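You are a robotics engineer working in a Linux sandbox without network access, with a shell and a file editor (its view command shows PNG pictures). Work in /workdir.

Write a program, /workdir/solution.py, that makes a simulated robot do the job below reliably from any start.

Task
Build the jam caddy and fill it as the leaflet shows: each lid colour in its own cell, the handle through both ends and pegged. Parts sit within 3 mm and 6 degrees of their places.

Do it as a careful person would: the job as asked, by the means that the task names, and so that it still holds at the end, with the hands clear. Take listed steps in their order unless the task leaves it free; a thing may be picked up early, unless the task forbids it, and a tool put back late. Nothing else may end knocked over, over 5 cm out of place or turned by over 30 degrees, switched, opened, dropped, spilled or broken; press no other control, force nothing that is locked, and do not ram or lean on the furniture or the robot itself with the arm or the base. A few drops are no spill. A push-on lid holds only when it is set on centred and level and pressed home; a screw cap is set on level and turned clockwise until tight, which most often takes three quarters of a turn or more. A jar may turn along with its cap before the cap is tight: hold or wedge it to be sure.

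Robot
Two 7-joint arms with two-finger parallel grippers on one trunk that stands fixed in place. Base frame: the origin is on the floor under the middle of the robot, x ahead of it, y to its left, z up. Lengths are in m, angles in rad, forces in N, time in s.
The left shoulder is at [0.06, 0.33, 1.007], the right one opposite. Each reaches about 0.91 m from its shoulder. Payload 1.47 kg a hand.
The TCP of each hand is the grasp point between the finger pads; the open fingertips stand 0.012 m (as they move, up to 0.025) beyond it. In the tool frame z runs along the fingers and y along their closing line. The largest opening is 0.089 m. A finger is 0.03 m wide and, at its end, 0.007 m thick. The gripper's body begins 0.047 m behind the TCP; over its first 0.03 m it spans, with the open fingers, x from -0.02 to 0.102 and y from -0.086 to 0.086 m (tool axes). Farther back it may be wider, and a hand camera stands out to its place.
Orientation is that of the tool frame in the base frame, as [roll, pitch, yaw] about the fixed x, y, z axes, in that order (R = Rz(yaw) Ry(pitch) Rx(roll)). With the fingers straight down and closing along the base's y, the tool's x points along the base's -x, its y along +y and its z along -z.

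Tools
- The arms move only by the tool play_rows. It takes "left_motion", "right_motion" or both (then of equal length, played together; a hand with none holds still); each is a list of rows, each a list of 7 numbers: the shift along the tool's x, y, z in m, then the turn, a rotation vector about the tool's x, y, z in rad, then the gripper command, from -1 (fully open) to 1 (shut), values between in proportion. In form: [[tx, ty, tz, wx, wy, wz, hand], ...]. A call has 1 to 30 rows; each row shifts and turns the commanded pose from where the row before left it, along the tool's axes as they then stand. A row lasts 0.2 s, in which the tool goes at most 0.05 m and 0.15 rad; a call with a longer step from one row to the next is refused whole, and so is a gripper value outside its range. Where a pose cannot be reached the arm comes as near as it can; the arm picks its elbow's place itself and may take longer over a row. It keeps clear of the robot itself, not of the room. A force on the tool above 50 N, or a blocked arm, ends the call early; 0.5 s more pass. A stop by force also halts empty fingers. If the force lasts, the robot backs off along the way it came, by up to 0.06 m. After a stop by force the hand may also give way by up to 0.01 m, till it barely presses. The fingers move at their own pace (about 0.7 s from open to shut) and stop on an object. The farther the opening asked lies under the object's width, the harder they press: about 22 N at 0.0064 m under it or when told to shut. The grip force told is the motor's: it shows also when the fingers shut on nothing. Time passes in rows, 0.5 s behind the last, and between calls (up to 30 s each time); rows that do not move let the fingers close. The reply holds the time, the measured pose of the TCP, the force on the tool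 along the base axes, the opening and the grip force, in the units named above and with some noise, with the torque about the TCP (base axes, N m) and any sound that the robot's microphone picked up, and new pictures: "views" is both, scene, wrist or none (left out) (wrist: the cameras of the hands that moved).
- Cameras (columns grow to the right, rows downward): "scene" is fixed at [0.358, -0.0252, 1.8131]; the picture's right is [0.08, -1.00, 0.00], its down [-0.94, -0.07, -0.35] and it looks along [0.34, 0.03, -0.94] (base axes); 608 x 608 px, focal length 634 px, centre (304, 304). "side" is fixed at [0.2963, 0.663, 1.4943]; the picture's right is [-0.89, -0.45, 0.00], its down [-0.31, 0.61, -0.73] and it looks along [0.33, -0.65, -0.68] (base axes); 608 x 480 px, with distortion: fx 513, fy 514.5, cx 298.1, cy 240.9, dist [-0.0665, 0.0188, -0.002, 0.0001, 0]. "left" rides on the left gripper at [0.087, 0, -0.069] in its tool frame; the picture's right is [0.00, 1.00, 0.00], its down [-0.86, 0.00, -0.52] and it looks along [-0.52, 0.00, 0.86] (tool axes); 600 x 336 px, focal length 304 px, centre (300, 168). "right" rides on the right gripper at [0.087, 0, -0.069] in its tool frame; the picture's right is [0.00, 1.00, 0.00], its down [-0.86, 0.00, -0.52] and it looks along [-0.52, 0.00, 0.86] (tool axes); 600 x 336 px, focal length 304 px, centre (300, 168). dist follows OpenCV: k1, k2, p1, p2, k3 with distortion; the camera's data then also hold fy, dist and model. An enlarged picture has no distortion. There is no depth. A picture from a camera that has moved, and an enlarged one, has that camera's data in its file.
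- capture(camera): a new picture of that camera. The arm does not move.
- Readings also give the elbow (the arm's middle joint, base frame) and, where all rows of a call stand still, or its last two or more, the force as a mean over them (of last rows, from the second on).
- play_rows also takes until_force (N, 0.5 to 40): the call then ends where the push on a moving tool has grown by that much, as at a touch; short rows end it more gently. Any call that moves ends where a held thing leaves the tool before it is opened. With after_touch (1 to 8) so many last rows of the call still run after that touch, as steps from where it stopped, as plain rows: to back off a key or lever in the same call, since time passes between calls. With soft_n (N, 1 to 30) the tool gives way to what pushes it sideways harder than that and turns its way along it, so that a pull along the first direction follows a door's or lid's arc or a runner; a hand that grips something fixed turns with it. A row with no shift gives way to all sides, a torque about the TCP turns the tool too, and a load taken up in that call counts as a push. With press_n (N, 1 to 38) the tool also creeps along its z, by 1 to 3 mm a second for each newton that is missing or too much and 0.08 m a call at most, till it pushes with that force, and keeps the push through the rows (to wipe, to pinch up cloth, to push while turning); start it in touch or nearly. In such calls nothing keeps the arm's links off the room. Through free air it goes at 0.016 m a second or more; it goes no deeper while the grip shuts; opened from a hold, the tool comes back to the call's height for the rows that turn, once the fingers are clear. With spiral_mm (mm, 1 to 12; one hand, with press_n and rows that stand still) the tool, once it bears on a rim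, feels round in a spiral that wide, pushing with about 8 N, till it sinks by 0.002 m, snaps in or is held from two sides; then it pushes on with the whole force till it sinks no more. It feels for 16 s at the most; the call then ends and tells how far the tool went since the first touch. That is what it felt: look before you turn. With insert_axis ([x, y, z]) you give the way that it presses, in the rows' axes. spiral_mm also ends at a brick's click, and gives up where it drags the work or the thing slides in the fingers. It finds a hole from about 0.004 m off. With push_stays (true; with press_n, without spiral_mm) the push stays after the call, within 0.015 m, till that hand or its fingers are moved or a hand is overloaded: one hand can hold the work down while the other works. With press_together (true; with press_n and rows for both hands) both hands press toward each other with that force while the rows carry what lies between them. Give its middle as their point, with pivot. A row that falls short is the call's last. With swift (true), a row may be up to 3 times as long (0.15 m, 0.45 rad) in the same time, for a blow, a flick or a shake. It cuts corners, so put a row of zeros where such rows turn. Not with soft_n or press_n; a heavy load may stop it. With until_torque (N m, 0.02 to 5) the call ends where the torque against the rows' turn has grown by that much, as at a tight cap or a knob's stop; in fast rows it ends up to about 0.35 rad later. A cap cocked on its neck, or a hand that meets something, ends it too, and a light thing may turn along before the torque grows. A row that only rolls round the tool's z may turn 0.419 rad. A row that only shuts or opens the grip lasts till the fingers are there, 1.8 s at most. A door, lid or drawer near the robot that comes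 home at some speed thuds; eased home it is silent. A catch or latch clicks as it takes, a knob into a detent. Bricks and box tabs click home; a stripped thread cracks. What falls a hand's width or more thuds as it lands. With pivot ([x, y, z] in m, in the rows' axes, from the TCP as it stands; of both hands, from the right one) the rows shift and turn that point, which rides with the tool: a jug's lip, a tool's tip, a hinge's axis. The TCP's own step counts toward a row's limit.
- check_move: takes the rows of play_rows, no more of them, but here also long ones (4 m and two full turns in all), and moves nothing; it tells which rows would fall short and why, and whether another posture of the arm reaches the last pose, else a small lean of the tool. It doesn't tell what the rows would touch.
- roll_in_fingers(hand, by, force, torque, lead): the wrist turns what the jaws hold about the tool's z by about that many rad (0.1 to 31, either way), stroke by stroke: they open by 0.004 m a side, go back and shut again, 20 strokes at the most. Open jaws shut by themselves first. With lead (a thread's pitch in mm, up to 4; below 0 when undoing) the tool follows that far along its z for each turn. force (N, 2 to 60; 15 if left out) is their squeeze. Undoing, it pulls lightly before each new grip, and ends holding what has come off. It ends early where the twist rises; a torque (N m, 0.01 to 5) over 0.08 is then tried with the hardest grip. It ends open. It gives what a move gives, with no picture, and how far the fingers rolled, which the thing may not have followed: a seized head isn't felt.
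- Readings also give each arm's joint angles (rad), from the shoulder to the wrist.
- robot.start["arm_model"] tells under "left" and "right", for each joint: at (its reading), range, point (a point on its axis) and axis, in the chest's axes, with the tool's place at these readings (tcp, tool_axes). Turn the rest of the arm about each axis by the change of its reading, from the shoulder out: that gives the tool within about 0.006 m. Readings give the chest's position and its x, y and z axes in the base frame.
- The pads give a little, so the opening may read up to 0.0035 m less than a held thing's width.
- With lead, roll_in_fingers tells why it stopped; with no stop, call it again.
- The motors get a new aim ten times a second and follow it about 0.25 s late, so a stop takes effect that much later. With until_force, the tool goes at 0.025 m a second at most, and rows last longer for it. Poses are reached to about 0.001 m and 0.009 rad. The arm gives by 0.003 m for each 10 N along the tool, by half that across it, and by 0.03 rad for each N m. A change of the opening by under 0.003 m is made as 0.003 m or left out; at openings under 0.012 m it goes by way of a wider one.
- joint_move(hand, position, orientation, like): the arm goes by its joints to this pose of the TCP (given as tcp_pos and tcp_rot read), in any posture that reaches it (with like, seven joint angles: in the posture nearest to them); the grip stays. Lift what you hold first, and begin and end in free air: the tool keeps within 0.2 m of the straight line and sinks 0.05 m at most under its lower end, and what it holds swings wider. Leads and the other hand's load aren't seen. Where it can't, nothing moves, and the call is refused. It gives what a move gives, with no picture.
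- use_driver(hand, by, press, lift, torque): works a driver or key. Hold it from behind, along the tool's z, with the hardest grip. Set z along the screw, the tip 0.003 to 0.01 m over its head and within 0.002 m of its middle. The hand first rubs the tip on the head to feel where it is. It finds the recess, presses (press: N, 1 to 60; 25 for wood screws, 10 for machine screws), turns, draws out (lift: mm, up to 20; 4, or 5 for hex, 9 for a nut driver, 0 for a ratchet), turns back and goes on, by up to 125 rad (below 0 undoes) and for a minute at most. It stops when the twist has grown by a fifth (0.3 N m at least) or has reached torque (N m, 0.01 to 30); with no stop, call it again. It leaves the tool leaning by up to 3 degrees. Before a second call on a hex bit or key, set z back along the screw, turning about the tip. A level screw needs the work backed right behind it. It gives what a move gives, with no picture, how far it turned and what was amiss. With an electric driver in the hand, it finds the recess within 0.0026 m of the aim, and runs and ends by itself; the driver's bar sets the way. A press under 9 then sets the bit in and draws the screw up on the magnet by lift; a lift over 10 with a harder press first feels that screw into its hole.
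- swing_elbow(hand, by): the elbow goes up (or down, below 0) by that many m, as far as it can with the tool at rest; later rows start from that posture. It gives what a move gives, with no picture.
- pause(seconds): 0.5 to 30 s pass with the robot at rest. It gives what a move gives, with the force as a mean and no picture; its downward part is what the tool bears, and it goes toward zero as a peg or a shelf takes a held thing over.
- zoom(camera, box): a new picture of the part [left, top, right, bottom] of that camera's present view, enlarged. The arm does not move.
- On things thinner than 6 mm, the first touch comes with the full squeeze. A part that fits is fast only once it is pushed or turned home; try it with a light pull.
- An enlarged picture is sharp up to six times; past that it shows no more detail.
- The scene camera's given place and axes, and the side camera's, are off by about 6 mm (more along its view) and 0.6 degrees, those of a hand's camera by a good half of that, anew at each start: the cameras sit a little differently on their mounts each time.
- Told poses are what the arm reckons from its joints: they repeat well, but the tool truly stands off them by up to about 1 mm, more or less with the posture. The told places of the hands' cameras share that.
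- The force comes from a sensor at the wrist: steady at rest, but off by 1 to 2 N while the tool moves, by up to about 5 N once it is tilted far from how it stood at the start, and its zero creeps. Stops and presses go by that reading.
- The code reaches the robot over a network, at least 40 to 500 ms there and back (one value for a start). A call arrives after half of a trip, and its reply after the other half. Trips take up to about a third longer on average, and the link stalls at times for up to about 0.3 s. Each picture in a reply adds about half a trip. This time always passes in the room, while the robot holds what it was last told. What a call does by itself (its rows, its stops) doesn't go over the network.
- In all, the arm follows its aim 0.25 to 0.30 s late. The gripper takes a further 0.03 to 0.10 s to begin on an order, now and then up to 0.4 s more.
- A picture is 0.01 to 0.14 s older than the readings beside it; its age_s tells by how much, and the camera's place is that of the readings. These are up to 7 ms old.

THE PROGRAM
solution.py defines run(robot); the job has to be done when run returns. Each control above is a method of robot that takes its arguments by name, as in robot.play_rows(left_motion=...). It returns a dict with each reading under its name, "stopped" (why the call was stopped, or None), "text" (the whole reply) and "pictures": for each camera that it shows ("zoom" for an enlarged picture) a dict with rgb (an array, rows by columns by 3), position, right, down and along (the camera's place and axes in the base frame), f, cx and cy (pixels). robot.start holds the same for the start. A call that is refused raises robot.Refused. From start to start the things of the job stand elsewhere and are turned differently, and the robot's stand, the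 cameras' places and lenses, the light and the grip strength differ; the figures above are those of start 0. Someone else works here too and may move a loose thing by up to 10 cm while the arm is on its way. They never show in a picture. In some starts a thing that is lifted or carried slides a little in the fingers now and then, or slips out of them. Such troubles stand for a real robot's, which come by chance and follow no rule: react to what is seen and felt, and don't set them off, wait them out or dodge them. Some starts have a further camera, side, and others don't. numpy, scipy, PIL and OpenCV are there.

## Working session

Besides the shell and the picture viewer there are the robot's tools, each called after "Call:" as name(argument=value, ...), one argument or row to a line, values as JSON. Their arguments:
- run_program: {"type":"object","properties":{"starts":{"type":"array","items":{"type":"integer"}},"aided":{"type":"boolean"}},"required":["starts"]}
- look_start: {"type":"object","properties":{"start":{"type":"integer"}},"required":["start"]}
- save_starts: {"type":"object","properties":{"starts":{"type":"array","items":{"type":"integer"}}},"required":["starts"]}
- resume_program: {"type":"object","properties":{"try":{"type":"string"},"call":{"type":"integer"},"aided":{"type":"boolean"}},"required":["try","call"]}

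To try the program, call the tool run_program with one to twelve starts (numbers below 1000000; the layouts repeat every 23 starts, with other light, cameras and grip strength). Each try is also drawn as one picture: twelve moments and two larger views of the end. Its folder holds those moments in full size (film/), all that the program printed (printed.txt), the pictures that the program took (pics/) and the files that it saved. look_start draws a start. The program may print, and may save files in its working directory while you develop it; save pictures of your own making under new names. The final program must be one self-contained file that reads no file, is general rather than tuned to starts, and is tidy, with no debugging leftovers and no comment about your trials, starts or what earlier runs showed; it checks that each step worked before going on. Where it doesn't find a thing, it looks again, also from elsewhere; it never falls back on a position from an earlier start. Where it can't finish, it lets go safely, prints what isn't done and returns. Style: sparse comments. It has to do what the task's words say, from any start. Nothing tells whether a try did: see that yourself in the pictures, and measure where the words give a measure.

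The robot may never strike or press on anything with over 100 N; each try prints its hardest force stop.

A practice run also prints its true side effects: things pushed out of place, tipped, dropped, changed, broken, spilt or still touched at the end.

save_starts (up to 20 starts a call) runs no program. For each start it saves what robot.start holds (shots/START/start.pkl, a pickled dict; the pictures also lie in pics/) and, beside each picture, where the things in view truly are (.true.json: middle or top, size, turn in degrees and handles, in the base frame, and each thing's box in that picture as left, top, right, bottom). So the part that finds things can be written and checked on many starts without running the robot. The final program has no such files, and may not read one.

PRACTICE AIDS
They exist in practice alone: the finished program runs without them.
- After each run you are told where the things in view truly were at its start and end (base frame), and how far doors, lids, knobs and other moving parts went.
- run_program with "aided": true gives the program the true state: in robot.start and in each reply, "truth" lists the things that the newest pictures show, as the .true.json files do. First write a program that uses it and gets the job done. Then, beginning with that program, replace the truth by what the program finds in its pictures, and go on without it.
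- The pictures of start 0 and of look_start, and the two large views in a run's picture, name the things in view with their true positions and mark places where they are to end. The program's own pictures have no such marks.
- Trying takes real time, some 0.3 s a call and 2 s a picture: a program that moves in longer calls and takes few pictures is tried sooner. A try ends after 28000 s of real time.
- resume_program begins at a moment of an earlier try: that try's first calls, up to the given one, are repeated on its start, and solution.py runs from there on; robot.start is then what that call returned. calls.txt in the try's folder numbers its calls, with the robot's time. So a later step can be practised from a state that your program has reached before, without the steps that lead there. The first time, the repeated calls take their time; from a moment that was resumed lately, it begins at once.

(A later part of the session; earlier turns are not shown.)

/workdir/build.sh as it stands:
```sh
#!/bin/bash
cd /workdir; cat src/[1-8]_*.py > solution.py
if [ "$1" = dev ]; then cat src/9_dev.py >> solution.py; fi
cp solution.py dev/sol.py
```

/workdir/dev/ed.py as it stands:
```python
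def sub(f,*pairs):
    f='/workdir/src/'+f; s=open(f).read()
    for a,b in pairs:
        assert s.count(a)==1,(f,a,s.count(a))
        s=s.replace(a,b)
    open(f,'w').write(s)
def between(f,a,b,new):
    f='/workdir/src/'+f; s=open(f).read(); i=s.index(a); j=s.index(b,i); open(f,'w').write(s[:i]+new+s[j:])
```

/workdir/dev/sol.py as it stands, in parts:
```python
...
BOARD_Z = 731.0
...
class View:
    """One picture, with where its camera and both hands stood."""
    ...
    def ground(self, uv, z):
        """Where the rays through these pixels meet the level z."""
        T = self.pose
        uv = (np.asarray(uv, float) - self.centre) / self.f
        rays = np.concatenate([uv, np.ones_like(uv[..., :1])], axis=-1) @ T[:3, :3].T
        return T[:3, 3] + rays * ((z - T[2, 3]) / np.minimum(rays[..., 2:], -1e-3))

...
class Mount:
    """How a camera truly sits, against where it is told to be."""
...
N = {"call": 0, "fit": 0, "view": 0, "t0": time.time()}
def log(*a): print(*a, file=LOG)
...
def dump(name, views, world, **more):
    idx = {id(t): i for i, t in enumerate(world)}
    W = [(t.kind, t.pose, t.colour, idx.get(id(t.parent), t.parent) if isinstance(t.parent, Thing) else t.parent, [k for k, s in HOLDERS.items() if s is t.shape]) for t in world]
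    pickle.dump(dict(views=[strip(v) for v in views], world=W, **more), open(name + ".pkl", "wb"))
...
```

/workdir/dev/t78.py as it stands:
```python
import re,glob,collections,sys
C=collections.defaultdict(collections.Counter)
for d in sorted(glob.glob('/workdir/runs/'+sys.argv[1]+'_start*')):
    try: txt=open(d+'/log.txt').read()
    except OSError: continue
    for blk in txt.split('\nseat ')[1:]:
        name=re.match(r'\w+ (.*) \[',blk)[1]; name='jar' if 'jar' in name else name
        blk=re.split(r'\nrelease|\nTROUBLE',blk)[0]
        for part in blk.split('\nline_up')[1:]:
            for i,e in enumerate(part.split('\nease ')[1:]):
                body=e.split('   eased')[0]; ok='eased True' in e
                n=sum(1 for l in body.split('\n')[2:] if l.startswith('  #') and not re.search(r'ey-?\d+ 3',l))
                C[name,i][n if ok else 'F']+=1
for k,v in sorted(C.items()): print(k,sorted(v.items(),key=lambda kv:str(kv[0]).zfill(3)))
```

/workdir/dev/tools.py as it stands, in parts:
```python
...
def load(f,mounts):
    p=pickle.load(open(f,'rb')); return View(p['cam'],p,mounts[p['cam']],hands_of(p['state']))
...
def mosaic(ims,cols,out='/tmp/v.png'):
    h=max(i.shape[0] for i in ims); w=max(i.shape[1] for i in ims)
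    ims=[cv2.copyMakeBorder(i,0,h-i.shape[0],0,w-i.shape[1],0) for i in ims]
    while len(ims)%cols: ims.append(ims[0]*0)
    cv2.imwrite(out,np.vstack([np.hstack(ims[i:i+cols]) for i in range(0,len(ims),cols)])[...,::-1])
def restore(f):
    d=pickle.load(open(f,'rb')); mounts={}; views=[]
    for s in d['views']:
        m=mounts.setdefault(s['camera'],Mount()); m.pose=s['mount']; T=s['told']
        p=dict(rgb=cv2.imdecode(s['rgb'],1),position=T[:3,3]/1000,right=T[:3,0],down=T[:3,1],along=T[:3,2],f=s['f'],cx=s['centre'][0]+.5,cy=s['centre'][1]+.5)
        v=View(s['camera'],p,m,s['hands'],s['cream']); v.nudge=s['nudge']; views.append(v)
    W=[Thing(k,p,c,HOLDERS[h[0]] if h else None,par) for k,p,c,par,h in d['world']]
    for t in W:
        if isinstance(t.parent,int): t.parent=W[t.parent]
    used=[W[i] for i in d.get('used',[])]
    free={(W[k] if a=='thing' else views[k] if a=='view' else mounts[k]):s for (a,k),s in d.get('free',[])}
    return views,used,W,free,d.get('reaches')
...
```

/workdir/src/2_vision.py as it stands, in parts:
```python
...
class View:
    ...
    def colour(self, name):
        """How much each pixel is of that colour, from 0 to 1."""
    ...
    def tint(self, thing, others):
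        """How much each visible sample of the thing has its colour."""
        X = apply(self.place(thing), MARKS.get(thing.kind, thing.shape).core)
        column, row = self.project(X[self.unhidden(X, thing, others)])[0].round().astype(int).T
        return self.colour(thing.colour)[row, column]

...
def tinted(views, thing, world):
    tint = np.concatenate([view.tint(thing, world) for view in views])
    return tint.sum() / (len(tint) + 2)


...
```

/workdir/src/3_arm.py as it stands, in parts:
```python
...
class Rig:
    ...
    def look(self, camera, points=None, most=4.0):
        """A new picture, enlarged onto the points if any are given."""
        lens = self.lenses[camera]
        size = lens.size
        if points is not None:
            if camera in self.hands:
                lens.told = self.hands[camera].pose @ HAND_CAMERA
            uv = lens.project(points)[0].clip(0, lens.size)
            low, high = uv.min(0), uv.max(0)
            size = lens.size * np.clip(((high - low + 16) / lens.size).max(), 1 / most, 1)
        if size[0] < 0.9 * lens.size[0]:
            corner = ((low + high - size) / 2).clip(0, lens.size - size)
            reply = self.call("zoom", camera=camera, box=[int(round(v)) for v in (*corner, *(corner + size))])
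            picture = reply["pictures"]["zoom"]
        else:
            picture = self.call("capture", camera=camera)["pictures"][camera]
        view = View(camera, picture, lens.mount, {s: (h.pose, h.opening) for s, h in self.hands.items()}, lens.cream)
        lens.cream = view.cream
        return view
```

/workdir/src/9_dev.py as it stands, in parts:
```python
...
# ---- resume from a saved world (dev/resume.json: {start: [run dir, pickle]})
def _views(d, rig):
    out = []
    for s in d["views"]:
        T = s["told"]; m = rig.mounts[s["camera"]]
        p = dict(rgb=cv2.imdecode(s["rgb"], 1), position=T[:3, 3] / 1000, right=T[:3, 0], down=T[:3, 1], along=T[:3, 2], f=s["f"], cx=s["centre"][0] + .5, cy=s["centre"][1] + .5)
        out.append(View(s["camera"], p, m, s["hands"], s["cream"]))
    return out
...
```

```bash
cd /workdir && sed -n 1,135p src/2_vision.py; cd dev; cat > t84.py <<'E'
from tools import *
import glob
f=sorted(glob.glob('/workdir/runs/031_start149/sight*.pkl'))[3]; 
fs=[f for f in sorted(glob.glob('/workdir/runs/031_start149/sight*.pkl')) if int(f[-7:-4])>=23][:1]
ims=[]
for f in fs:
    V,U,W,_,_=restore(f); v=V[0]; t=U[0]
    ims+= [v.rgb, (np.dstack(3*[v.colour('paint')])*255).astype(np.uint8)]
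    print(v.cream, v.tint(t,W).mean())
V,U,W,_,_=restore('/workdir/runs/031_start149/carve034.pkl')
for v in V[:4]: ims.append(v.rgb); print(v.camera,v.cream,v.tint(U[0],W).mean() if len(v.tint(U[0],W)) else None)
mosaic(ims,2)
E
python t84.py
```

```text
# ---------------------------------------------------------------- pictures

# Hue range and saturation range, after balancing on the cream board.
COLOURS = {
    "red": (-14, 13, 0.45, 1), "orange": (15, 40, 0.55, 1), "yellow": (46, 68, 0.42, 1),
    "green": (80, 130, 0.35, 1), "blue": (205, 245, 0.42, 1), "purple": (262, 315, 0.3, 1),
    "wood": (8, 42, 0.24, 1), "pine": (22, 56, 0.13, 0.68), "paint": (85, 175, 0.14, 1),
    "pink": (-14, 10, 0.25, 1), "brown": (8, 29, 0.15, 1), "cream": (-180, 180, 0, 0.16),
}
LIDS = ("red", "orange", "yellow", "green", "blue", "purple")
OPPONENT = np.array([[0.33, 0.33, 0.33], [1.2, -1.2, 0], [0.7, 0.7, -1.4]], np.float32).T


def sample(image, uv):
    return cv2.remap(image, uv.astype(np.float32), None, cv2.INTER_LINEAR, borderMode=cv2.BORDER_REPLICATE)


class View:
    """One picture, with where its camera and both hands stood."""

    def __init__(self, camera, picture, mount, hands, cream=(1.0, 0.89, 0.7)):
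        self.camera, self.mount, self.hands = camera, mount, hands
        self.rgb = np.asarray(picture["rgb"])[..., :3]
        self.told = shift(*np.asarray(picture["position"]) * 1000)
        axes = np.array([picture["right"], picture["down"], picture["along"]]).T
        self.told[:3, :3] = Rotation.from_matrix(axes).as_matrix()
        self.f, self.centre = picture["f"], np.array([picture["cx"], picture["cy"]]) - 0.5
        self.size = np.array(self.rgb.shape[1::-1])
        self.nudge, self.maps = np.eye(4), {}
        self.small = cv2.resize(self.rgb, None, fx=0.125, fy=0.125, interpolation=cv2.INTER_AREA) + 2.0
        self.grid = np.dstack(np.meshgrid(*(np.linspace(0, 1, n) for n in self.small.shape[1::-1])))
        x, y, _ = np.moveaxis(self.ground(self.grid * self.size, BOARD_Z), 2, 0)
        red, _, blue = np.moveaxis(self.small, 2, 0)
        self.pale = ((x > 500) & (x < 850) & (np.abs(y) < 520) & (self.small.min(2) > 50) & (red < 252)
                     & (blue > 0.5 * red) & (blue < 0.97 * red))
        self.cream = np.median((self.small / red[..., None])[self.pale], 0) if self.pale.mean() > 0.2 else cream
        self.gain = (np.mean(self.cream) / np.array(self.cream)).astype(np.float32)
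        self.image = cv2.GaussianBlur(self.rgb.astype(np.float32), (0, 0), 0.7) * self.gain

    @cached_property
    def tones(self):
        """The picture relative to the colour that the board has at each place in it."""
        u, v = 2 * self.grid.reshape(-1, 2).T - 1
        A, logs = np.c_[u * 0 + 1, u, v, u * u, u * v, v * v], np.log(self.small * self.gain).reshape(-1, 3)
        level = np.percentile(logs, 75)
        weight = use = 1.0 * (self.pale.ravel() & (np.ptp(logs, axis=1) < 0.2))
        for spread in (0.15, 0.1, 0.06):
            field = level + A @ np.linalg.solve(A.T @ (A * weight[:, None]) + np.diag([0.3, 1, 1, 2, 2, 2]),
                                                A.T @ ((logs - level) * weight[:, None]))
            weight = use / (1 + (np.abs(logs - field).max(1) / spread) ** 2) ** 2
        field = np.exp(field).reshape(self.small.shape).astype(np.float32)
        return (self.image + 2) / cv2.resize(field, self.rgb.shape[1::-1])

    @property
    def pose(self):
        return self.told @ self.mount.pose @ self.nudge

    def project(self, points):
        c = apply(inv(self.pose), points)
        depth = c[..., 2]
        return c[..., :2] / np.maximum(depth, 1.0)[..., None] * self.f + self.centre, depth

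    def ground(self, uv, z):
        """Where the rays through these pixels meet the level z."""
        T = self.pose
        uv = (np.asarray(uv, float) - self.centre) / self.f
        rays = np.concatenate([uv, np.ones_like(uv[..., :1])], axis=-1) @ T[:3, :3].T
        return T[:3, 3] + rays * ((z - T[2, 3]) / np.minimum(rays[..., 2:], -1e-3))

    def inside(self, uv, border=2):
        return ((uv >= border) & (uv <= self.size - 1 - border)).all(-1)

    def place(self, thing):
        if thing.parent is None:
            return thing.pose
        if isinstance(thing.parent, str):
            return self.hands[thing.parent][0] @ thing.pose
        return self.place(thing.parent) @ thing.pose

    def colour(self, name):
        """How much each pixel is of that colour, from 0 to 1."""
        if name not in self.maps:
            h0, h1, s0, s1 = COLOURS[name]
            hue, sat, value = cv2.split(cv2.cvtColor(self.tones, cv2.COLOR_RGB2HSV))
            off = np.abs(wrap(hue - (h0 + h1) / 2)) - (h1 - h0) / 2
            if name == "pine":
                sat = sat + 0.15 * np.log(value)
            self.maps[name] = (np.clip(1 - off / 6, 0, 1) * np.clip(0.5 + (sat - s0) / (0.8 * s0 + 1e-6), 0, 1)
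                               * np.clip(1 - (sat - s1) / 0.1, 0, 1) * np.clip(value / 0.05 - 1, 0, 1))
        return self.maps[name]

    def outlines(self, shape, T):
        """Each solid's outline in pixels."""
        out = []
        for solid in shape.solids:
            uv, depth = self.project(apply(T, solid))
            if depth.min() > 12:
                out.append(cv2.convexHull(uv.clip(-20000, 20000).astype(np.float32))[:, 0])
        return out

    def cover(self, placed, grow=0):
        mask = np.zeros(self.rgb.shape[:2], np.uint8)
        for shape, T in placed:
            for outline in self.outlines(shape, T):
                cv2.fillConvexPoly(mask, (outline * 8).round().astype(np.int32), 1, shift=3)
        return cv2.dilate(mask, np.ones((2 * grow + 1,) * 2, np.uint8)) > 0

    def hand_shapes(self):
        return [(hand_at(opening), T) for T, opening in self.hands.values()]

    def unhidden(self, X, thing, others):
        """Which of the thing's points are in the picture, with nothing else in front."""
        uv, depth = self.project(X)
        keep, eye = self.inside(uv, 5) & (depth > 30), self.pose[:3, 3]
        blockers = [(o.shape, self.place(o), -0.2 if o.parent is thing else 0.6) for o in others if o is not thing]
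        for other, placed, margin in blockers + [(s, p, 1.2) for s, p in self.hand_shapes()]:
            back = inv(placed)
            keep[keep] = ~other.hides(apply(back, X[keep]), apply(back, eye), margin)
        return keep

    def tint(self, thing, others):
        """How much each visible sample of the thing has its colour."""
        X = apply(self.place(thing), MARKS.get(thing.kind, thing.shape).core)
        column, row = self.project(X[self.unhidden(X, thing, others)])[0].round().astype(int).T
        return self.colour(thing.colour)[row, column]

    def edges(self, thing, others):
        """The thing's edge samples that show: indices, points, pixels, normals, pixels per mm and weights."""
        shape, T = thing.shape, self.place(thing)
        eye = apply(inv(T), self.pose[:3, 3])
        rays = eye - shape.points
        rays /= norm(rays, axis=1)[:, None]
        a, b = (rays * shape.n1).sum(1), (rays * shape.n2).sum(1)
        outline = a * b < 0
        k = np.flatnonzero((outline | (shape.sharp & (a > 0.1) & (b > 0.1)))
(1.0, 0.89, 0.7) 0.0
left (1.0, 0.89, 0.7) 0.0
left (1.0, 0.89, 0.7) 0.0
left (1.0, 0.89, 0.7) 0.0
left (1.0, 0.89, 0.7) 0.0
```

View /tmp/v.png

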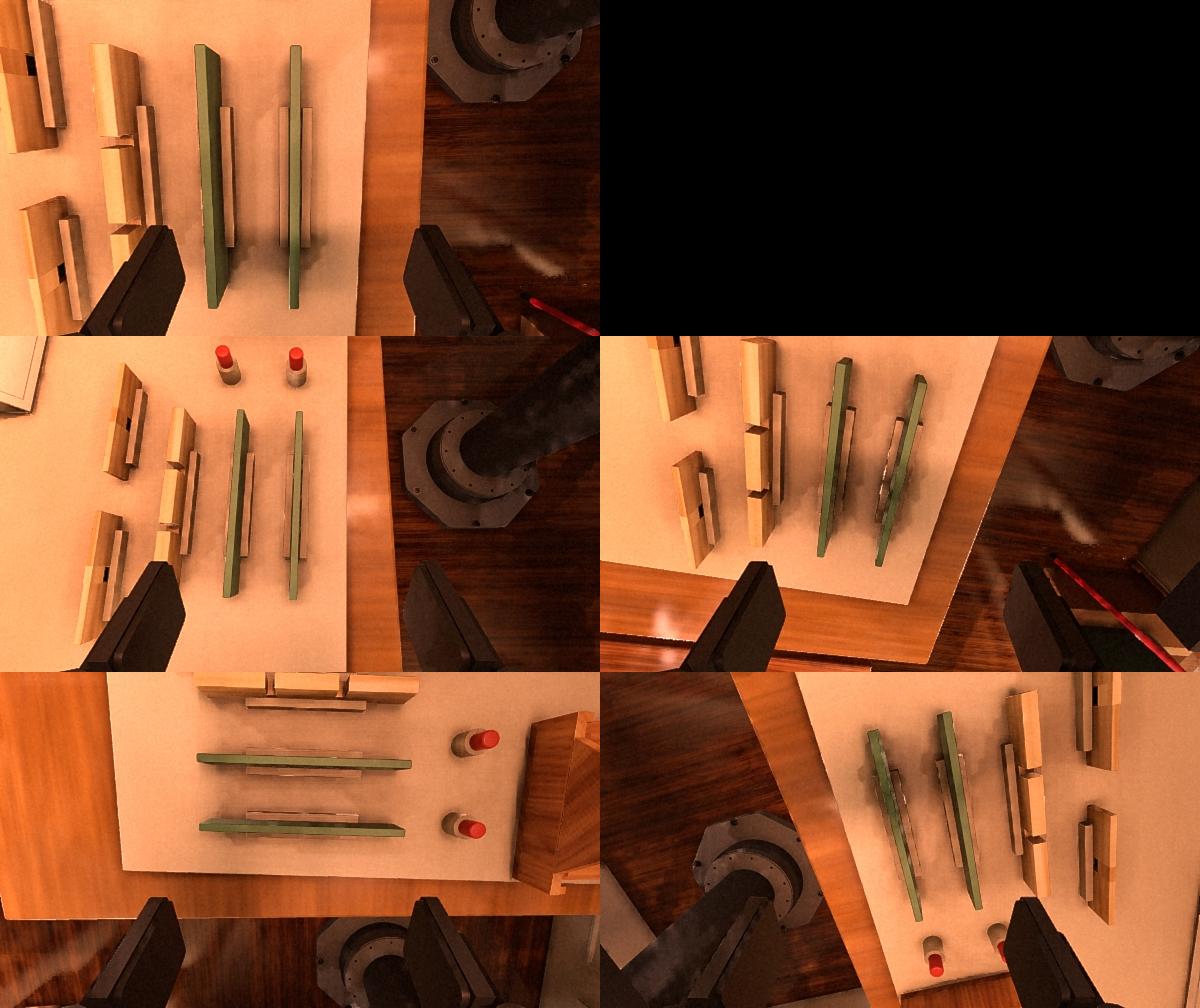

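Call:
save_starts(
  starts=[184,185,186,187,188,189,190,191,192,193,194,195,196,197,198,199,200,201,149,129],
)

```text
shots/184: start.pkl, pics/000_scene.true.json, pics/000_right.true.json, pics/000_left.true.json, pics/000_side.true.json
shots/185: start.pkl, pics/000_scene.true.json, pics/000_right.true.json, pics/000_left.true.json, pics/000_side.true.json
shots/186: start.pkl, pics/000_scene.true.json, pics/000_right.true.json, pics/000_left.true.json, pics/000_side.true.json
shots/187: start.pkl, pics/000_scene.true.json, pics/000_right.true.json, pics/000_left.true.json, pics/000_side.true.json
shots/188: start.pkl, pics/000_scene.true.json, pics/000_right.true.json, pics/000_left.true.json, pics/000_side.true.json
shots/189: start.pkl, pics/000_scene.true.json, pics/000_right.true.json, pics/000_left.true.json, pics/000_side.true.json
shots/190: start.pkl, pics/000_scene.true.json, pics/000_right.true.json, pics/000_left.true.json, pics/000_side.true.json
shots/191: start.pkl, pics/000_scene.true.json, pics/000_right.true.json, pics/000_left.true.json, pics/000_side.true.json
shots/192: start.pkl, pics/000_scene.true.json, pics/000_right.true.json, pics/000_left.true.json, pics/000_side.true.json
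shots/193: start.pkl, pics/000_scene.true.json, pics/000_right.true.json, pics/000_left.true.json, pics/000_side.true.json
shots/194: start.pkl, pics/000_scene.true.json, pics/000_right.true.json, pics/000_left.true.json, pics/000_side.true.json
shots/195: start.pkl, pics/000_scene.true.json, pics/000_right.true.json, pics/000_left.true.json, pics/000_side.true.json
shots/196: start.pkl, pics/000_scene.true.json, pics/000_right.true.json, pics/000_left.true.json, pics/000_side.true.json
shots/197: start.pkl, pics/000_scene.true.json, pics/000_right.true.json, pics/000_left.true.json, pics/000_side.true.json
shots/198: start.pkl, pics/000_scene.true.json, pics/000_right.true.json, pics/000_left.true.json, pics/000_side.true.json
shots/199: start.pkl, pics/000_scene.true.json, pics/000_right.true.json, pics/000_left.true.json, pics/000_side.true.json
shots/200: start.pkl, pics/000_scene.true.json, pics/000_right.true.json, pics/000_left.true.json, pics/000_side.true.json
shots/201: start.pkl, pics/000_scene.true.json, pics/000_right.true.json, pics/000_left.true.json, pics/000_side.true.json
shots/149: start.pkl, pics/000_scene.true.json, pics/000_right.true.json, pics/000_left.true.json, pics/000_side.true.json
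shots/129: start.pkl, pics/000_scene.true.json, pics/000_right.true.json, pics/000_left.true.json, pics/000_side.true.json
```

```bash
cd /workdir; du -sh shots runs; df -h /workdir | tail -1; sed -n 135,341p src/2_vision.py | grep -n "cream\|pale\|gain\|tones\|\.image\|def " | cut -c1-170
```

```text
331M	shots
21G	runs
/dev/vda        252G   23G   60G  28% /
12:    def nearest_edge(self, uv, normals, reach):
19:            profile = profile + cv2.remap(self.image, q[..., 0], q[..., 1], cv2.INTER_CUBIC,
33:    """How a camera truly sits, against where it is told to be."""
35:    def __init__(self):
43:def fit(views, used, world, free, reaches=FINE):
55:    def slopes(T, X, direction):
101:def plainest(views, thing, world, poses):
111:            a, b = (sample(view.image, uv + s * side) for s in BOTH)
117:def scan(views, thing, world, *ranges):
123:def tinted(views, thing, world):
128:def settle(views, thing, world, starts, spread):
138:def spot(view, shape, like, known, guess, reach, turns=(0,), cell=1.5):
177:def blobs(like, least):
184:def read_plan(view, axes):
```

Call:
save_starts(
  starts=[207,208,209,210,211,212,213,214,215,216,217,218,219,220,221,222,223,224,230,231],
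)

```text
shots/207: start.pkl, pics/000_scene.true.json, pics/000_right.true.json, pics/000_left.true.json, pics/000_side.true.json
shots/208: start.pkl, pics/000_scene.true.json, pics/000_right.true.json, pics/000_left.true.json, pics/000_side.true.json
shots/209: start.pkl, pics/000_scene.true.json, pics/000_right.true.json, pics/000_left.true.json, pics/000_side.true.json
shots/210: start.pkl, pics/000_scene.true.json, pics/000_right.true.json, pics/000_left.true.json, pics/000_side.true.json
shots/211: start.pkl, pics/000_scene.true.json, pics/000_right.true.json, pics/000_left.true.json, pics/000_side.true.json
shots/212: start.pkl, pics/000_scene.true.json, pics/000_right.true.json, pics/000_left.true.json, pics/000_side.true.json
shots/213: start.pkl, pics/000_scene.true.json, pics/000_right.true.json, pics/000_left.true.json, pics/000_side.true.json
shots/214: start.pkl, pics/000_scene.true.json, pics/000_right.true.json, pics/000_left.true.json, pics/000_side.true.json
shots/215: start.pkl, pics/000_scene.true.json, pics/000_right.true.json, pics/000_left.true.json, pics/000_side.true.json
shots/216: start.pkl, pics/000_scene.true.json, pics/000_right.true.json, pics/000_left.true.json, pics/000_side.true.json
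shots/217: start.pkl, pics/000_scene.true.json, pics/000_right.true.json, pics/000_left.true.json, pics/000_side.true.json
shots/218: start.pkl, pics/000_scene.true.json, pics/000_right.true.json, pics/000_left.true.json, pics/000_side.true.json
shots/219: start.pkl, pics/000_scene.true.json, pics/000_right.true.json, pics/000_left.true.json, pics/000_side.true.json
shots/220: start.pkl, pics/000_scene.true.json, pics/000_right.true.json, pics/000_left.true.json, pics/000_side.true.json
shots/221: start.pkl, pics/000_scene.true.json, pics/000_right.true.json, pics/000_left.true.json, pics/000_side.true.json
shots/222: start.pkl, pics/000_scene.true.json, pics/000_right.true.json, pics/000_left.true.json, pics/000_side.true.json
shots/223: start.pkl, pics/000_scene.true.json, pics/000_right.true.json, pics/000_left.true.json, pics/000_side.true.json
shots/224: start.pkl, pics/000_scene.true.json, pics/000_right.true.json, pics/000_left.true.json, pics/000_side.true.json
shots/230: start.pkl, pics/000_scene.true.json, pics/000_right.true.json, pics/000_left.true.json, pics/000_side.true.json
shots/231: start.pkl, pics/000_scene.true.json, pics/000_right.true.json, pics/000_left.true.json, pics/000_side.true.json
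```

Call:
save_starts(
  starts=[232,233,234,235,236,237,238,239,240,241,242,243,244,245,246,247,253,254,255,256],
)

```text
shots/232: start.pkl, pics/000_scene.true.json, pics/000_right.true.json, pics/000_left.true.json, pics/000_side.true.json
shots/233: start.pkl, pics/000_scene.true.json, pics/000_right.true.json, pics/000_left.true.json, pics/000_side.true.json
shots/234: start.pkl, pics/000_scene.true.json, pics/000_right.true.json, pics/000_left.true.json, pics/000_side.true.json
shots/235: start.pkl, pics/000_scene.true.json, pics/000_right.true.json, pics/000_left.true.json, pics/000_side.true.json
shots/236: start.pkl, pics/000_scene.true.json, pics/000_right.true.json, pics/000_left.true.json, pics/000_side.true.json
shots/237: start.pkl, pics/000_scene.true.json, pics/000_right.true.json, pics/000_left.true.json, pics/000_side.true.json
shots/238: start.pkl, pics/000_scene.true.json, pics/000_right.true.json, pics/000_left.true.json, pics/000_side.true.json
shots/239: start.pkl, pics/000_scene.true.json, pics/000_right.true.json, pics/000_left.true.json, pics/000_side.true.json
shots/240: start.pkl, pics/000_scene.true.json, pics/000_right.true.json, pics/000_left.true.json, pics/000_side.true.json
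shots/241: start.pkl, pics/000_scene.true.json, pics/000_right.true.json, pics/000_left.true.json, pics/000_side.true.json
shots/242: start.pkl, pics/000_scene.true.json, pics/000_right.true.json, pics/000_left.true.json, pics/000_side.true.json
shots/243: start.pkl, pics/000_scene.true.json, pics/000_right.true.json, pics/000_left.true.json, pics/000_side.true.json
shots/244: start.pkl, pics/000_scene.true.json, pics/000_right.true.json, pics/000_left.true.json, pics/000_side.true.json
shots/245: start.pkl, pics/000_scene.true.json, pics/000_right.true.json, pics/000_left.true.json, pics/000_side.true.json
shots/246: start.pkl, pics/000_scene.true.json, pics/000_right.true.json, pics/000_left.true.json, pics/000_side.true.json
shots/247: start.pkl, pics/000_scene.true.json, pics/000_right.true.json, pics/000_left.true.json, pics/000_side.true.json
shots/253: start.pkl, pics/000_scene.true.json, pics/000_right.true.json, pics/000_left.true.json, pics/000_side.true.json
shots/254: start.pkl, pics/000_scene.true.json, pics/000_right.true.json, pics/000_left.true.json, pics/000_side.true.json
shots/255: start.pkl, pics/000_scene.true.json, pics/000_right.true.json, pics/000_left.true.json, pics/000_side.true.json
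shots/256: start.pkl, pics/000_scene.true.json, pics/000_right.true.json, pics/000_left.true.json, pics/000_side.true.json
```

Call:
save_starts(
  starts=[257,258,259,260,261,262,263,264,265,266,267,268,269,270,276,277,278,279,280,281],
)

```text
shots/257: start.pkl, pics/000_scene.true.json, pics/000_right.true.json, pics/000_left.true.json, pics/000_side.true.json
shots/258: start.pkl, pics/000_scene.true.json, pics/000_right.true.json, pics/000_left.true.json, pics/000_side.true.json
shots/259: start.pkl, pics/000_scene.true.json, pics/000_right.true.json, pics/000_left.true.json, pics/000_side.true.json
shots/260: start.pkl, pics/000_scene.true.json, pics/000_right.true.json, pics/000_left.true.json, pics/000_side.true.json
shots/261: start.pkl, pics/000_scene.true.json, pics/000_right.true.json, pics/000_left.true.json, pics/000_side.true.json
shots/262: start.pkl, pics/000_scene.true.json, pics/000_right.true.json, pics/000_left.true.json, pics/000_side.true.json
shots/263: start.pkl, pics/000_scene.true.json, pics/000_right.true.json, pics/000_left.true.json, pics/000_side.true.json
shots/264: start.pkl, pics/000_scene.true.json, pics/000_right.true.json, pics/000_left.true.json, pics/000_side.true.json
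shots/265: start.pkl, pics/000_scene.true.json, pics/000_right.true.json, pics/000_left.true.json, pics/000_side.true.json
shots/266: start.pkl, pics/000_scene.true.json, pics/000_right.true.json, pics/000_left.true.json, pics/000_side.true.json
shots/267: start.pkl, pics/000_scene.true.json, pics/000_right.true.json, pics/000_left.true.json, pics/000_side.true.json
shots/268: start.pkl, pics/000_scene.true.json, pics/000_right.true.json, pics/000_left.true.json, pics/000_side.true.json
shots/269: start.pkl, pics/000_scene.true.json, pics/000_right.true.json, pics/000_left.true.json, pics/000_side.true.json
shots/270: start.pkl, pics/000_scene.true.json, pics/000_right.true.json, pics/000_left.true.json, pics/000_side.true.json
shots/276: start.pkl, pics/000_scene.true.json, pics/000_right.true.json, pics/000_left.true.json, pics/000_side.true.json
shots/277: start.pkl, pics/000_scene.true.json, pics/000_right.true.json, pics/000_left.true.json, pics/000_side.true.json
shots/278: start.pkl, pics/000_scene.true.json, pics/000_right.true.json, pics/000_left.true.json, pics/000_side.true.json
shots/279: start.pkl, pics/000_scene.true.json, pics/000_right.true.json, pics/000_left.true.json, pics/000_side.true.json
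shots/280: start.pkl, pics/000_scene.true.json, pics/000_right.true.json, pics/000_left.true.json, pics/000_side.true.json
shots/281: start.pkl, pics/000_scene.true.json, pics/000_right.true.json, pics/000_left.true.json, pics/000_side.true.json
```

```bash
cd /workdir/dev && cat > t85.py <<'E'
from tools import *
import glob,json,os
rows=[]
for f in sorted(glob.glob('/workdir/shots/*/start.pkl'),key=lambda f:int(f.split('/')[-2])):
    n=int(f.split('/')[-2]); s=pickle.load(open(f,'rb'))
    T=json.load(open(f'/workdir/shots/{n}/pics/000_scene.true.json')); T=T.get('things',T) if isinstance(T,dict) else T
    c=[t for t in T if 'caddy' in t['name']][0]; c=np.array(c.get('centre') or c.get('middle'))*1000
    for cam in ('scene','left','right'):
        v=View(cam,s['pictures'][cam],Mount(),{})
        g=v.ground(v.grid*v.size,BOARD_Z); x,y=g[...,0],g[...,1]
        reg=(x>500)&(x<850)&(np.abs(y)<520)
        on=(x>c[0]-170)&(x<c[0]+100)&(np.abs(y-c[1])<420)
        p=v.small[on]; m=np.median(p,0) if len(p) else np.zeros(3)
        r=np.median(p/p[:,:1],0) if len(p) else np.zeros(3)
        rows.append((n,cam,reg.mean(),on.mean(),v.pale.mean(),*m,*r[1:],(p[:,0]>252).mean() if len(p) else 0))
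pickle.dump(rows,open('/tmp/casts.pkl','wb'))
for cam in ('scene','left','right'):
    R=[r for r in rows if r[1]==cam]; A=np.array([r[2:] for r in R]); N=np.array([r[0] for r in R])
    print(cam,len(R))
    for i,name in enumerate('reg on pale R G B g/r b/r sat'.split()):
        o=np.argsort(A[:,i]); print('  ',name,np.percentile(A[:,i],(0,2,10,50,90,98,100)).round(2),N[o[:4]],N[o[-4:]])
E
python t85.py
```

```text
scene 132
   reg [0.17 0.22 0.24 0.28 0.31 0.35 0.39] [ 35 199 255 246] [ 39  18  17 254]
   on [0.11 0.13 0.14 0.17 0.2  0.22 0.25] [ 35 233 199  33] [258  18 254  17]
   pale [0.13 0.15 0.17 0.21 0.24 0.27 0.29] [ 35 233  33 237] [264 254  18  17]
   R [131.   150.62 160.1  177.   194.9  216.69 225.  ] [265 255 258 207] [222 126 239 235]
   G [105.   119.48 133.1  149.   168.95 190.28 199.  ] [265 256 258 255] [222 126 239 235]
   B [ 79.    88.1   98.   116.   136.8  155.45 158.5 ] [265 258 256 122] [222 239 235 126]
   g/r [0.79 0.81 0.84 0.88 0.92 0.93 0.94] [256 220 263 149] [  9   7   0 195]
   b/r [0.57 0.59 0.62 0.69 0.75 0.77 0.8 ] [187 258 220 237] [242 195  28   7]
   sat [0.   0.   0.   0.   0.   0.03 0.06] [0 2 3 4] [235 120 245  28]
left 132
   reg [0.18 0.2  0.21 0.44 0.53 0.56 0.62] [246  24  15 211] [216 247 280 215]
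   on [0.1  0.11 0.11 0.28 0.33 0.36 0.38] [191 124 193  13] [278 247 201 280]
   pale [0.01 0.1  0.13 0.29 0.35 0.4  0.45] [149 257 235 187] [247 264 280 215]
   R [126.   145.   157.1  188.   208.9  226.38 241.  ] [ 15 220 213 233] [212 185 149  37]
   G [111.   118.72 129.1  153.5  170.9  184.76 195.  ] [ 15 220 256 233] [185 257 270  37]
   B [ 76.    83.    91.55 108.75 129.9  142.57 147.  ] [256  15 190  38] [264 195 270 257]
   g/r [0.73 0.83 0.86 0.9  0.93 0.94 0.96] [149   8 256 220] [126 261 257   9]
   b/r [0.44 0.62 0.66 0.71 0.76 0.8  0.83] [149  38   8 256] [261 238   9 264]
   sat [0.   0.   0.   0.   0.01 0.24 0.39] [0 1 3 4] [212 257 149  37]
right 132
   reg [0.28 0.29 0.32 0.36 0.45 0.57 0.65] [198 242 129  17] [  2 209  15 255]
   on [0.18 0.19 0.21 0.23 0.29 0.33 0.36] [242 256 198   1] [209   2  15 255]
   pale [0.09 0.13 0.19 0.23 0.27 0.32 0.36] [262 257 124 198] [209 222  15 255]
   R [119.   153.86 164.2  190.   213.9  233.99 243.  ] [200  26 238   2] [201 124 257 262]
   G [ 99.   118.   130.1  155.5  179.45 199.32 218.  ] [200  34 210  26] [232 124 262 257]
   B [ 73.    82.17  94.   117.   146.7  161.38 180.  ] [200  34 210 256] [262 124 269 257]
   g/r [0.8  0.82 0.84 0.88 0.92 0.94 0.96] [194 218 210 255] [ 24 126 257 185]
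   b/r [0.56 0.61 0.63 0.69 0.75 0.81 0.84] [218 194  34 210] [  6 257 269 185]
   sat [0.   0.   0.   0.   0.   0.23 0.42] [0 1 2 3] [201 124 257 262]
```

```bash
cd /workdir && python - <<'E'
import sys; sys.path.insert(0,'dev')
from ed import *
sub('2_vision.py',("hands, cream=(1.0, 0.89, 0.7)):","hands, cream=None):"))
between('2_vision.py','        red, _, blue = np.moveaxis(self.small, 2, 0)','        self.gain =','''        shades = self.small / self.small[..., :1]
        self.pale = ((x > 500) & (x < 850) & (np.abs(y) < 520) & (self.small.mean(2) > 60) & (self.small[..., 0] < 252))
        if cream is None:
            inner = self.pale & (x > 580) & (np.abs(y) < 400)
            cream = np.median(shades[inner], 0) if inner.mean() > 0.02 else (1.0, 0.89, 0.7)
        self.pale &= np.abs(np.log(shades[..., 2] / cream[2])) < 0.33
        self.cream = np.median(shades[self.pale], 0) if self.pale.mean() > 0.2 else cream
''')
sub('2_vision.py',("self.pale = ((x > 500) & (x < 850) & (np.abs(y) < 520) & (self.small.mean(2) > 60) & (self.small[..., 0] < 252))","self.pale = (x > 500) & (x < 850) & (np.abs(y) < 520) & (self.small.mean(2) > 60) & (self.small[..., 0] < 252)"))
E
./build.sh dev; cd dev; cat > t86.py <<'E'
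from tools import *
rows=pickle.load(open('/tmp/casts.pkl','rb')); D=[]; S={}
for r in rows:
    if r[0] not in S: S={r[0]:pickle.load(open(f'/workdir/shots/{r[0]}/start.pkl','rb'))}
    v=View(r[1],S[r[0]]['pictures'][r[1]],Mount(),{}); D.append(np.log(np.array(v.cream)[1:]/r[8:10]))
D=np.array(D); print(np.percentile(D,(0,2,50,98,100),axis=0).T); print([(rows[i][:2],D[i].round(2)) for i in np.argsort(-np.abs(D[:,1]))[:4]])
import glob
s=pickle.load(open('/workdir/shots/149/start.pkl','rb')); cream=View('left',s['pictures']['left'],Mount(),{}).cream; print(cream)
ims=[]
for f in sorted(glob.glob('/workdir/runs/031_start149/sight*.pkl')):
    d=pickle.load(open(f,'rb'))
    if d['views'][0]['camera']!='left': continue
    d['views'][0]['cream']=cream; pickle.dump(d,open('/tmp/s.pkl','wb'))
    V,U,W,_,_=restore('/tmp/s.pkl'); v=V[0]; print(f[-7:-4],U[0].name,np.round(v.cream,2),round(v.pale.mean(),2),round(tinted(V,U[0],W),2))
    if U[0].kind=='slat' and len(ims)<4: ims+=[(v.tones*170).clip(0,255).astype(np.uint8),(np.dstack([v.colour(c) for c in ('pink','paint','pine')])*255).astype(np.uint8)]
mosaic(ims,2)
E
python t86.py
```

```text
[[-0.12 -0.02  0.01  0.04  0.06]
 [-0.27 -0.04  0.04  0.11  0.15]]
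[((262, 'right'), array([-0.12, -0.27])), ((257, 'right'), array([-0.11, -0.26])), ((239, 'right'), array([0.05, 0.15])), ((37, 'left'), array([-0.1 , -0.15]))]
[1.   0.67 0.41]
008 frame [1.   0.61 0.38] 0.46 0.67
009 frame [1.   0.61 0.38] 0.38 0.6
010 frame [1.   0.61 0.38] 0.26 0.5
023 slat [1.   0.61 0.39] 0.3 0.98
122 slat [1.   0.62 0.39] 0.44 0.98
241 long divider [1.   0.61 0.38] 0.44 0.46
242 long divider [1.   0.61 0.38] 0.46 0.75
255 short divider [1.   0.61 0.38] 0.45 0.17
256 short divider [1.   0.61 0.38] 0.45 0.46
266 short divider [1.   0.62 0.39] 0.42 0.7
267 short divider [1.   0.62 0.38] 0.53 0.65
451 green jar [1.   0.62 0.39] 0.26 0.97
452 green jar [1.   0.67 0.41] 0.18 0.98
```

```bash
cd /workdir && python - <<'E'
import sys; sys.path.insert(0,'dev')
from ed import *
between('2_vision.py','        shades = self.small /','        self.gain =','''        shades = self.small / self.small[..., :1]
        board = (x > 500) & (x < 850) & (np.abs(y) < 520) & (self.small.mean(2) > 60)
        if cream is None:
            inner = board & (x > 580) & (np.abs(y) < 400)
            cream = np.median(shades[inner], 0) if inner.mean() > 0.02 else (1.0, 0.89, 0.7)
        self.pale = board & (self.small[..., 0] < 252) & (np.abs(np.log(shades[..., 2] / cream[2])) < 0.33)
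        self.cream = np.median(shades[self.pale], 0) if self.pale.mean() > 0.2 else cream
''')
E
./build.sh dev; cd dev; python t86.py | head -4; python - <<'E'
import sys; sys.path.insert(0,'/workdir/dev')
from tools import *
ims=[]
for n,c in ((262,'right'),(257,'right'),(37,'left'),(200,'right')):
    v=View(c,pickle.load(open(f'/workdir/shots/{n}/start.pkl','rb'))['pictures'][c],Mount(),{})
    ims+=[v.rgb,(v.tones*170).clip(0,255).astype(np.uint8)]
mosaic([cv2.resize(i,None,fx=.75,fy=.75,interpolation=cv2.INTER_AREA) for i in ims],2)
E
```

```text
[[-0.02 -0.01  0.01  0.04  0.06]
 [-0.04 -0.02  0.04  0.11  0.15]]
[((239, 'right'), array([0.05, 0.15])), ((11, 'left'), array([0.03, 0.13])), ((123, 'right'), array([0.04, 0.13])), ((210, 'right'), array([0.05, 0.12]))]
[1.   0.73 0.45]
```

View /tmp/v.png

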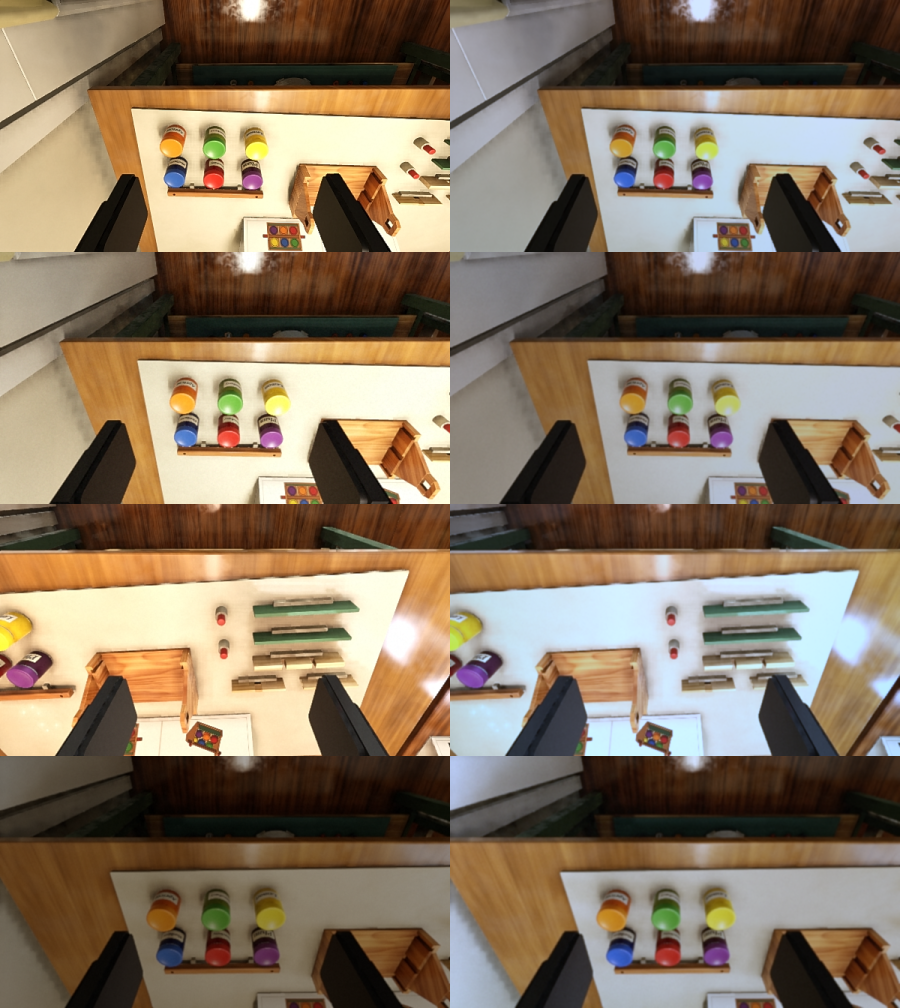

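```bash
cd /workdir && python - <<'E'
import sys; sys.path.insert(0,'dev')
from ed import *
sub('2_vision.py',("hands, cream=None):","hands, first=None):"))
between('2_vision.py','        shades = self.small /','        self.gain =','''        shades = self.small / self.small[..., :1]
        board = (x > 500) & (x < 850) & (np.abs(y) < 520) & (self.small.mean(2) > 60)
        if first:
            self.usual, self.cream = first.usual, first.cream
        else:
            inner = board & (x > 580) & (np.abs(y) < 400)
            self.usual = self.cream = np.median(shades[inner], 0) if inner.mean() > 0.02 else (1.0, 0.89, 0.7)
        self.pale = board & (self.small[..., 0] < 252) & (np.abs(np.log(shades[..., 2] / self.usual[2])) < 0.33)
        if self.pale.mean() > 0.2:
            self.cream = np.median(shades[self.pale], 0)
''')
sub('2_vision.py',('''    """One picture, with where its camera and both hands stood."""''','''    """One picture, with where its camera and both hands stood. The camera's first one tells the board's colour."""'''))
sub('3_arm.py',("for s, h in self.hands.items()}, lens.cream)","for s, h in self.hands.items()}, lens)"))
sub('9_dev.py',('s["hands"], s["cream"]))','s["hands"], LENS(s["cream"])))'),('def _views(d, rig):','import types\ndef LENS(c): return types.SimpleNamespace(usual=c, cream=c)\ndef _views(d, rig):'))
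E
sed -i "s/s\['hands'\],s\['cream'\])/s['hands'],LENS(s['cream']))/" dev/tools.py; ./build.sh dev; cd dev; python t86.py | tail -9 | head -3; cat > t87.py <<'E'
from tools import *
import glob
out=[]
for f in glob.glob('/workdir/shots/*/start.pkl'):
    n=int(f.split('/')[-2]); s=pickle.load(open(f,'rb'))
    for cam in ('scene','left','right'):
        v=View(cam,s['pictures'][cam],Mount(),{}); g=v.rgb.astype(np.float32).mean(2)
        pale=cv2.erode(cv2.resize(v.pale.astype(np.uint8),g.shape[::-1]),np.ones((9,9),np.uint8))>0
        lap=cv2.Laplacian(g,cv2.CV_32F); noise=np.median(np.abs(lap[pale]))/np.median(g[pale]) if pale.any() else 0
        gr=lambda s:np.percentile(np.hypot(*np.gradient(cv2.GaussianBlur(g,(0,0),s))),99.5)
        out.append((n,cam,noise*100,gr(.5)/gr(2)))
for cam in ('scene','left','right'):
    R=[r for r in out if r[1]==cam]; A=np.array([r[2:] for r in R]); N=np.array([r[0] for r in R])
    for i,name in enumerate(('noise','sharp')):
        o=np.argsort(A[:,i]); print(cam,name,np.percentile(A[:,i],(0,10,50,90,100)).round(2),N[o[:5]],N[o[-5:]])
E
python t87.py
```

```text
122 slat [1.   0.62 0.39] 0.42 0.98
241 long divider [1.   0.62 0.39] 0.41 0.46
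242 long divider [1.   0.61 0.38] 0.43 0.76
scene noise [1.11 1.59 2.24 3.26 4.12] [ 36 239 257 240 280] [ 17  32 258 218 243]
scene sharp [2.25 2.4  2.78 3.29 3.62] [116 239 260  10 241] [  1 115   9 267 278]
left noise [0.79 1.07 1.73 2.81 9.35] [  1 268 245 201 266] [ 24  23  37 149 257]
left sharp [1.71 1.93 2.33 2.77 2.96] [281  25 194  36 220] [ 19  40  24 239 126]
right noise [0.74 1.08 1.52 2.73 6.91] [ 37 186  16 122 194] [258 220  38 262 124]
right sharp [1.79 1.98 2.4  2.8  3.07] [ 39   2  35 194 240] [184 121   6 211  19]
```

```bash
cd /workdir && python dev/t78.py 031; python dev/t82.py 031 | grep -v "n0 OK [-+0-9.,]*$" | cut -c1-120; for r in 145 146 148 153 144 151; do grep -h -A40 "^CENTRE" runs/031_start$r/log.txt | grep -E "^CENTRE|=> " | grep -v lazy | cut -c1-60 | tr '\n' ';' | cut -c1-520; echo; done
rm -rf runs/0{17,18,19,20,21,22,23,24}_start*/{fit,sight}*.pkl; df -h /workdir | tail -1
```

```text
('jar', 0) [(0, 55)]
('long divider', 0) [(0, 5), (1, 1), (2, 1), (3, 1), (4, 2)]
('short divider', 0) [(0, 14), (1, 5), (5, 1)]
('short divider', 1) [(0, 13), (1, 3), (3, 2), (5, 1), (9, 1)]
('slat', 0) [(0, 16), (1, 1), (3, 1)]
144 L-1.3,+0.2 S-0.2 n0 OK +0.3,+0.2* -0.3,-0.4* +1.8,+0.6* +1.0,+1.0 +0.8,+0.9
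145 L+0.3,-0.2 S+0.4 n0 OK -0.2,-0.4* -0.9,-0.2 -0.8,+0.0
145 L-0.9,-0.1 S-1.0 n3 OK +0.3,-0.9* -0.4,+0.0* +0.4,+0.3* +0.7,+0.4 +0.5,+0.5
146 L+0.7,+1.1 S-0.6 n12 OK -0.6,-0.4
146 L+0.4,+0.0 S+0.2 n0 OK +0.1,-0.3* -1.0,+0.8 -0.7,+1.1
147 L-0.3,-0.7 S-1.0 n3 OK +0.7,-0.1 -1.7,-0.7* +1.7,-0.1 +0.6,+0.2 +0.4,-1.1 -0.6,+0.8 -0.2,+0.9
148 L-0.3,-0.4 S-0.8 n3 OK +0.2,-0.2
150 L+0.3,-0.5 S-1.2 n3 OK +0.6,-0.1
151 L-0.4,-0.2 S-0.2 n0 OK +0.3,-0.2* -1.0,-1.6* +0.7,-0.6* -0.7,-0.4* -0.5,-0.7* -1.6,-1.2* +0.4,-2.0* +0.7,+0.1* -1.0,
152 L-0.5,+0.1 S+0.2 n0 OK +0.4,+0.3* -0.7,+0.2 -0.4,+0.1
152 L-0.1,+0.5 S-1.0 n3 OK +0.3,+0.3
   =>  yellow jar (32.5,-57.3,8.2 h0.00 t0.4) misfit 2.4;   =>  blue jar (32.8,2.1,8.3 h-0.00 t0.6) misfit 3.4;CENTRE orange jar [ 1.63 -1.98  0.73] ;   =>  orange jar (-30.2,-0.7,8.5 h0.00 t0.8) misfit 1.2;CENTRE red jar [1.67 2.05 0.55] ;   =>  red jar (-31.0,54.9,8.0 h0.00 t0.9) misfit 0.9;CENTRE yellow jar [ 1.97 -1.74  0.35] ;   =>  yellow jar (31.1,-56.0,8.3 h0.00 t0.6) misfit 0.7;CENTRE blue jar [1.47 2.75 0.3 ] ;   =>  blue jar (29.9,-0.2,8.1 h0.00 t0.5) misfit 0.9;   =>  green jar (31.6,54.8,8.2 h0.00 t0.2

   =>  purple jar (-29.0,-58.5,8.3 h-0.00 t0.8) misfit 3.5;   =>  orange jar (-29.7,3.1,8.6 h0.00 t0.7) misfit 3.4;   =>  yellow jar (33.0,-54.2,8.0 h-0.00 t0.3) misfit 2.7;   =>  blue jar (33.4,-1.3,8.0 h-0.00 t0.4) misfit 2.9;   =>  green jar (33.1,56.4,8.0 h-0.00 t0.4) misfit 2.4;CENTRE purple jar [ 2.49 -2.41  0.57] ;   =>  purple jar (-31.0,-55.5,8.7 h0.00 t0.9) misfit 1.6;CENTRE orange jar [1.55 2.62 0.65] ;   =>  orange jar (-30.7,-1.2,8.4 h-0.00 t0.4) misfit 1.3;   =>  red jar (-29.4,54.7,8.7 h0.00 t1.0) mi

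   =>  purple jar (-29.1,-53.8,8.1 h0.00 t0.4) misfit 3.0;   =>  orange jar (-29.0,-1.2,8.3 h-0.00 t0.3) misfit 2.4;   =>  green jar (33.3,53.4,8.5 h0.00 t0.4) misfit 3.4;CENTRE purple jar [1.61 2.52 0.47] ;   =>  purple jar (-31.0,-55.6,8.7 h-0.00 t0.3) misfit 0.9;   =>  orange jar (-28.8,-1.1,8.6 h-0.00 t0.4) misfit 2.4;CENTRE red jar [1.34 2.29 0.51] ;   =>  red jar (-31.1,55.6,8.0 h-0.00 t0.4) misfit 0.4;   =>  yellow jar (32.2,-57.0,8.3 h0.00 t0.6) misfit 2.0;   =>  blue jar (31.9,1.9,8.3 h0.00 t1.0) misfit 2.

   =>  purple jar (-29.1,-58.1,8.2 h-0.00 t1.0) misfit 3.0;   =>  green jar (33.3,56.8,8.0 h0.00 t0.5) misfit 2.8;   =>  purple jar (-29.6,-57.5,8.5 h0.00 t0.7) misfit 2.3;CENTRE orange jar [2.14 1.24 0.7 ] ;   =>  orange jar (-29.8,-0.7,8.5 h-0.00 t0.4) misfit 1.4;CENTRE red jar [ 2.19 -0.82  0.52] ;   =>  red jar (-31.2,54.5,8.0 h-0.00 t1.3) misfit 1.4;   =>  yellow jar (32.3,-54.4,8.4 h-0.00 t0.8) misfit 2.5;   =>  blue jar (32.6,0.0,8.3 h-0.00 t0.2) misfit 1.9;CENTRE green jar [2.34 1.21 0.18] ;   =>  green jar



/dev/vda        252G   18G   64G  22% /
```

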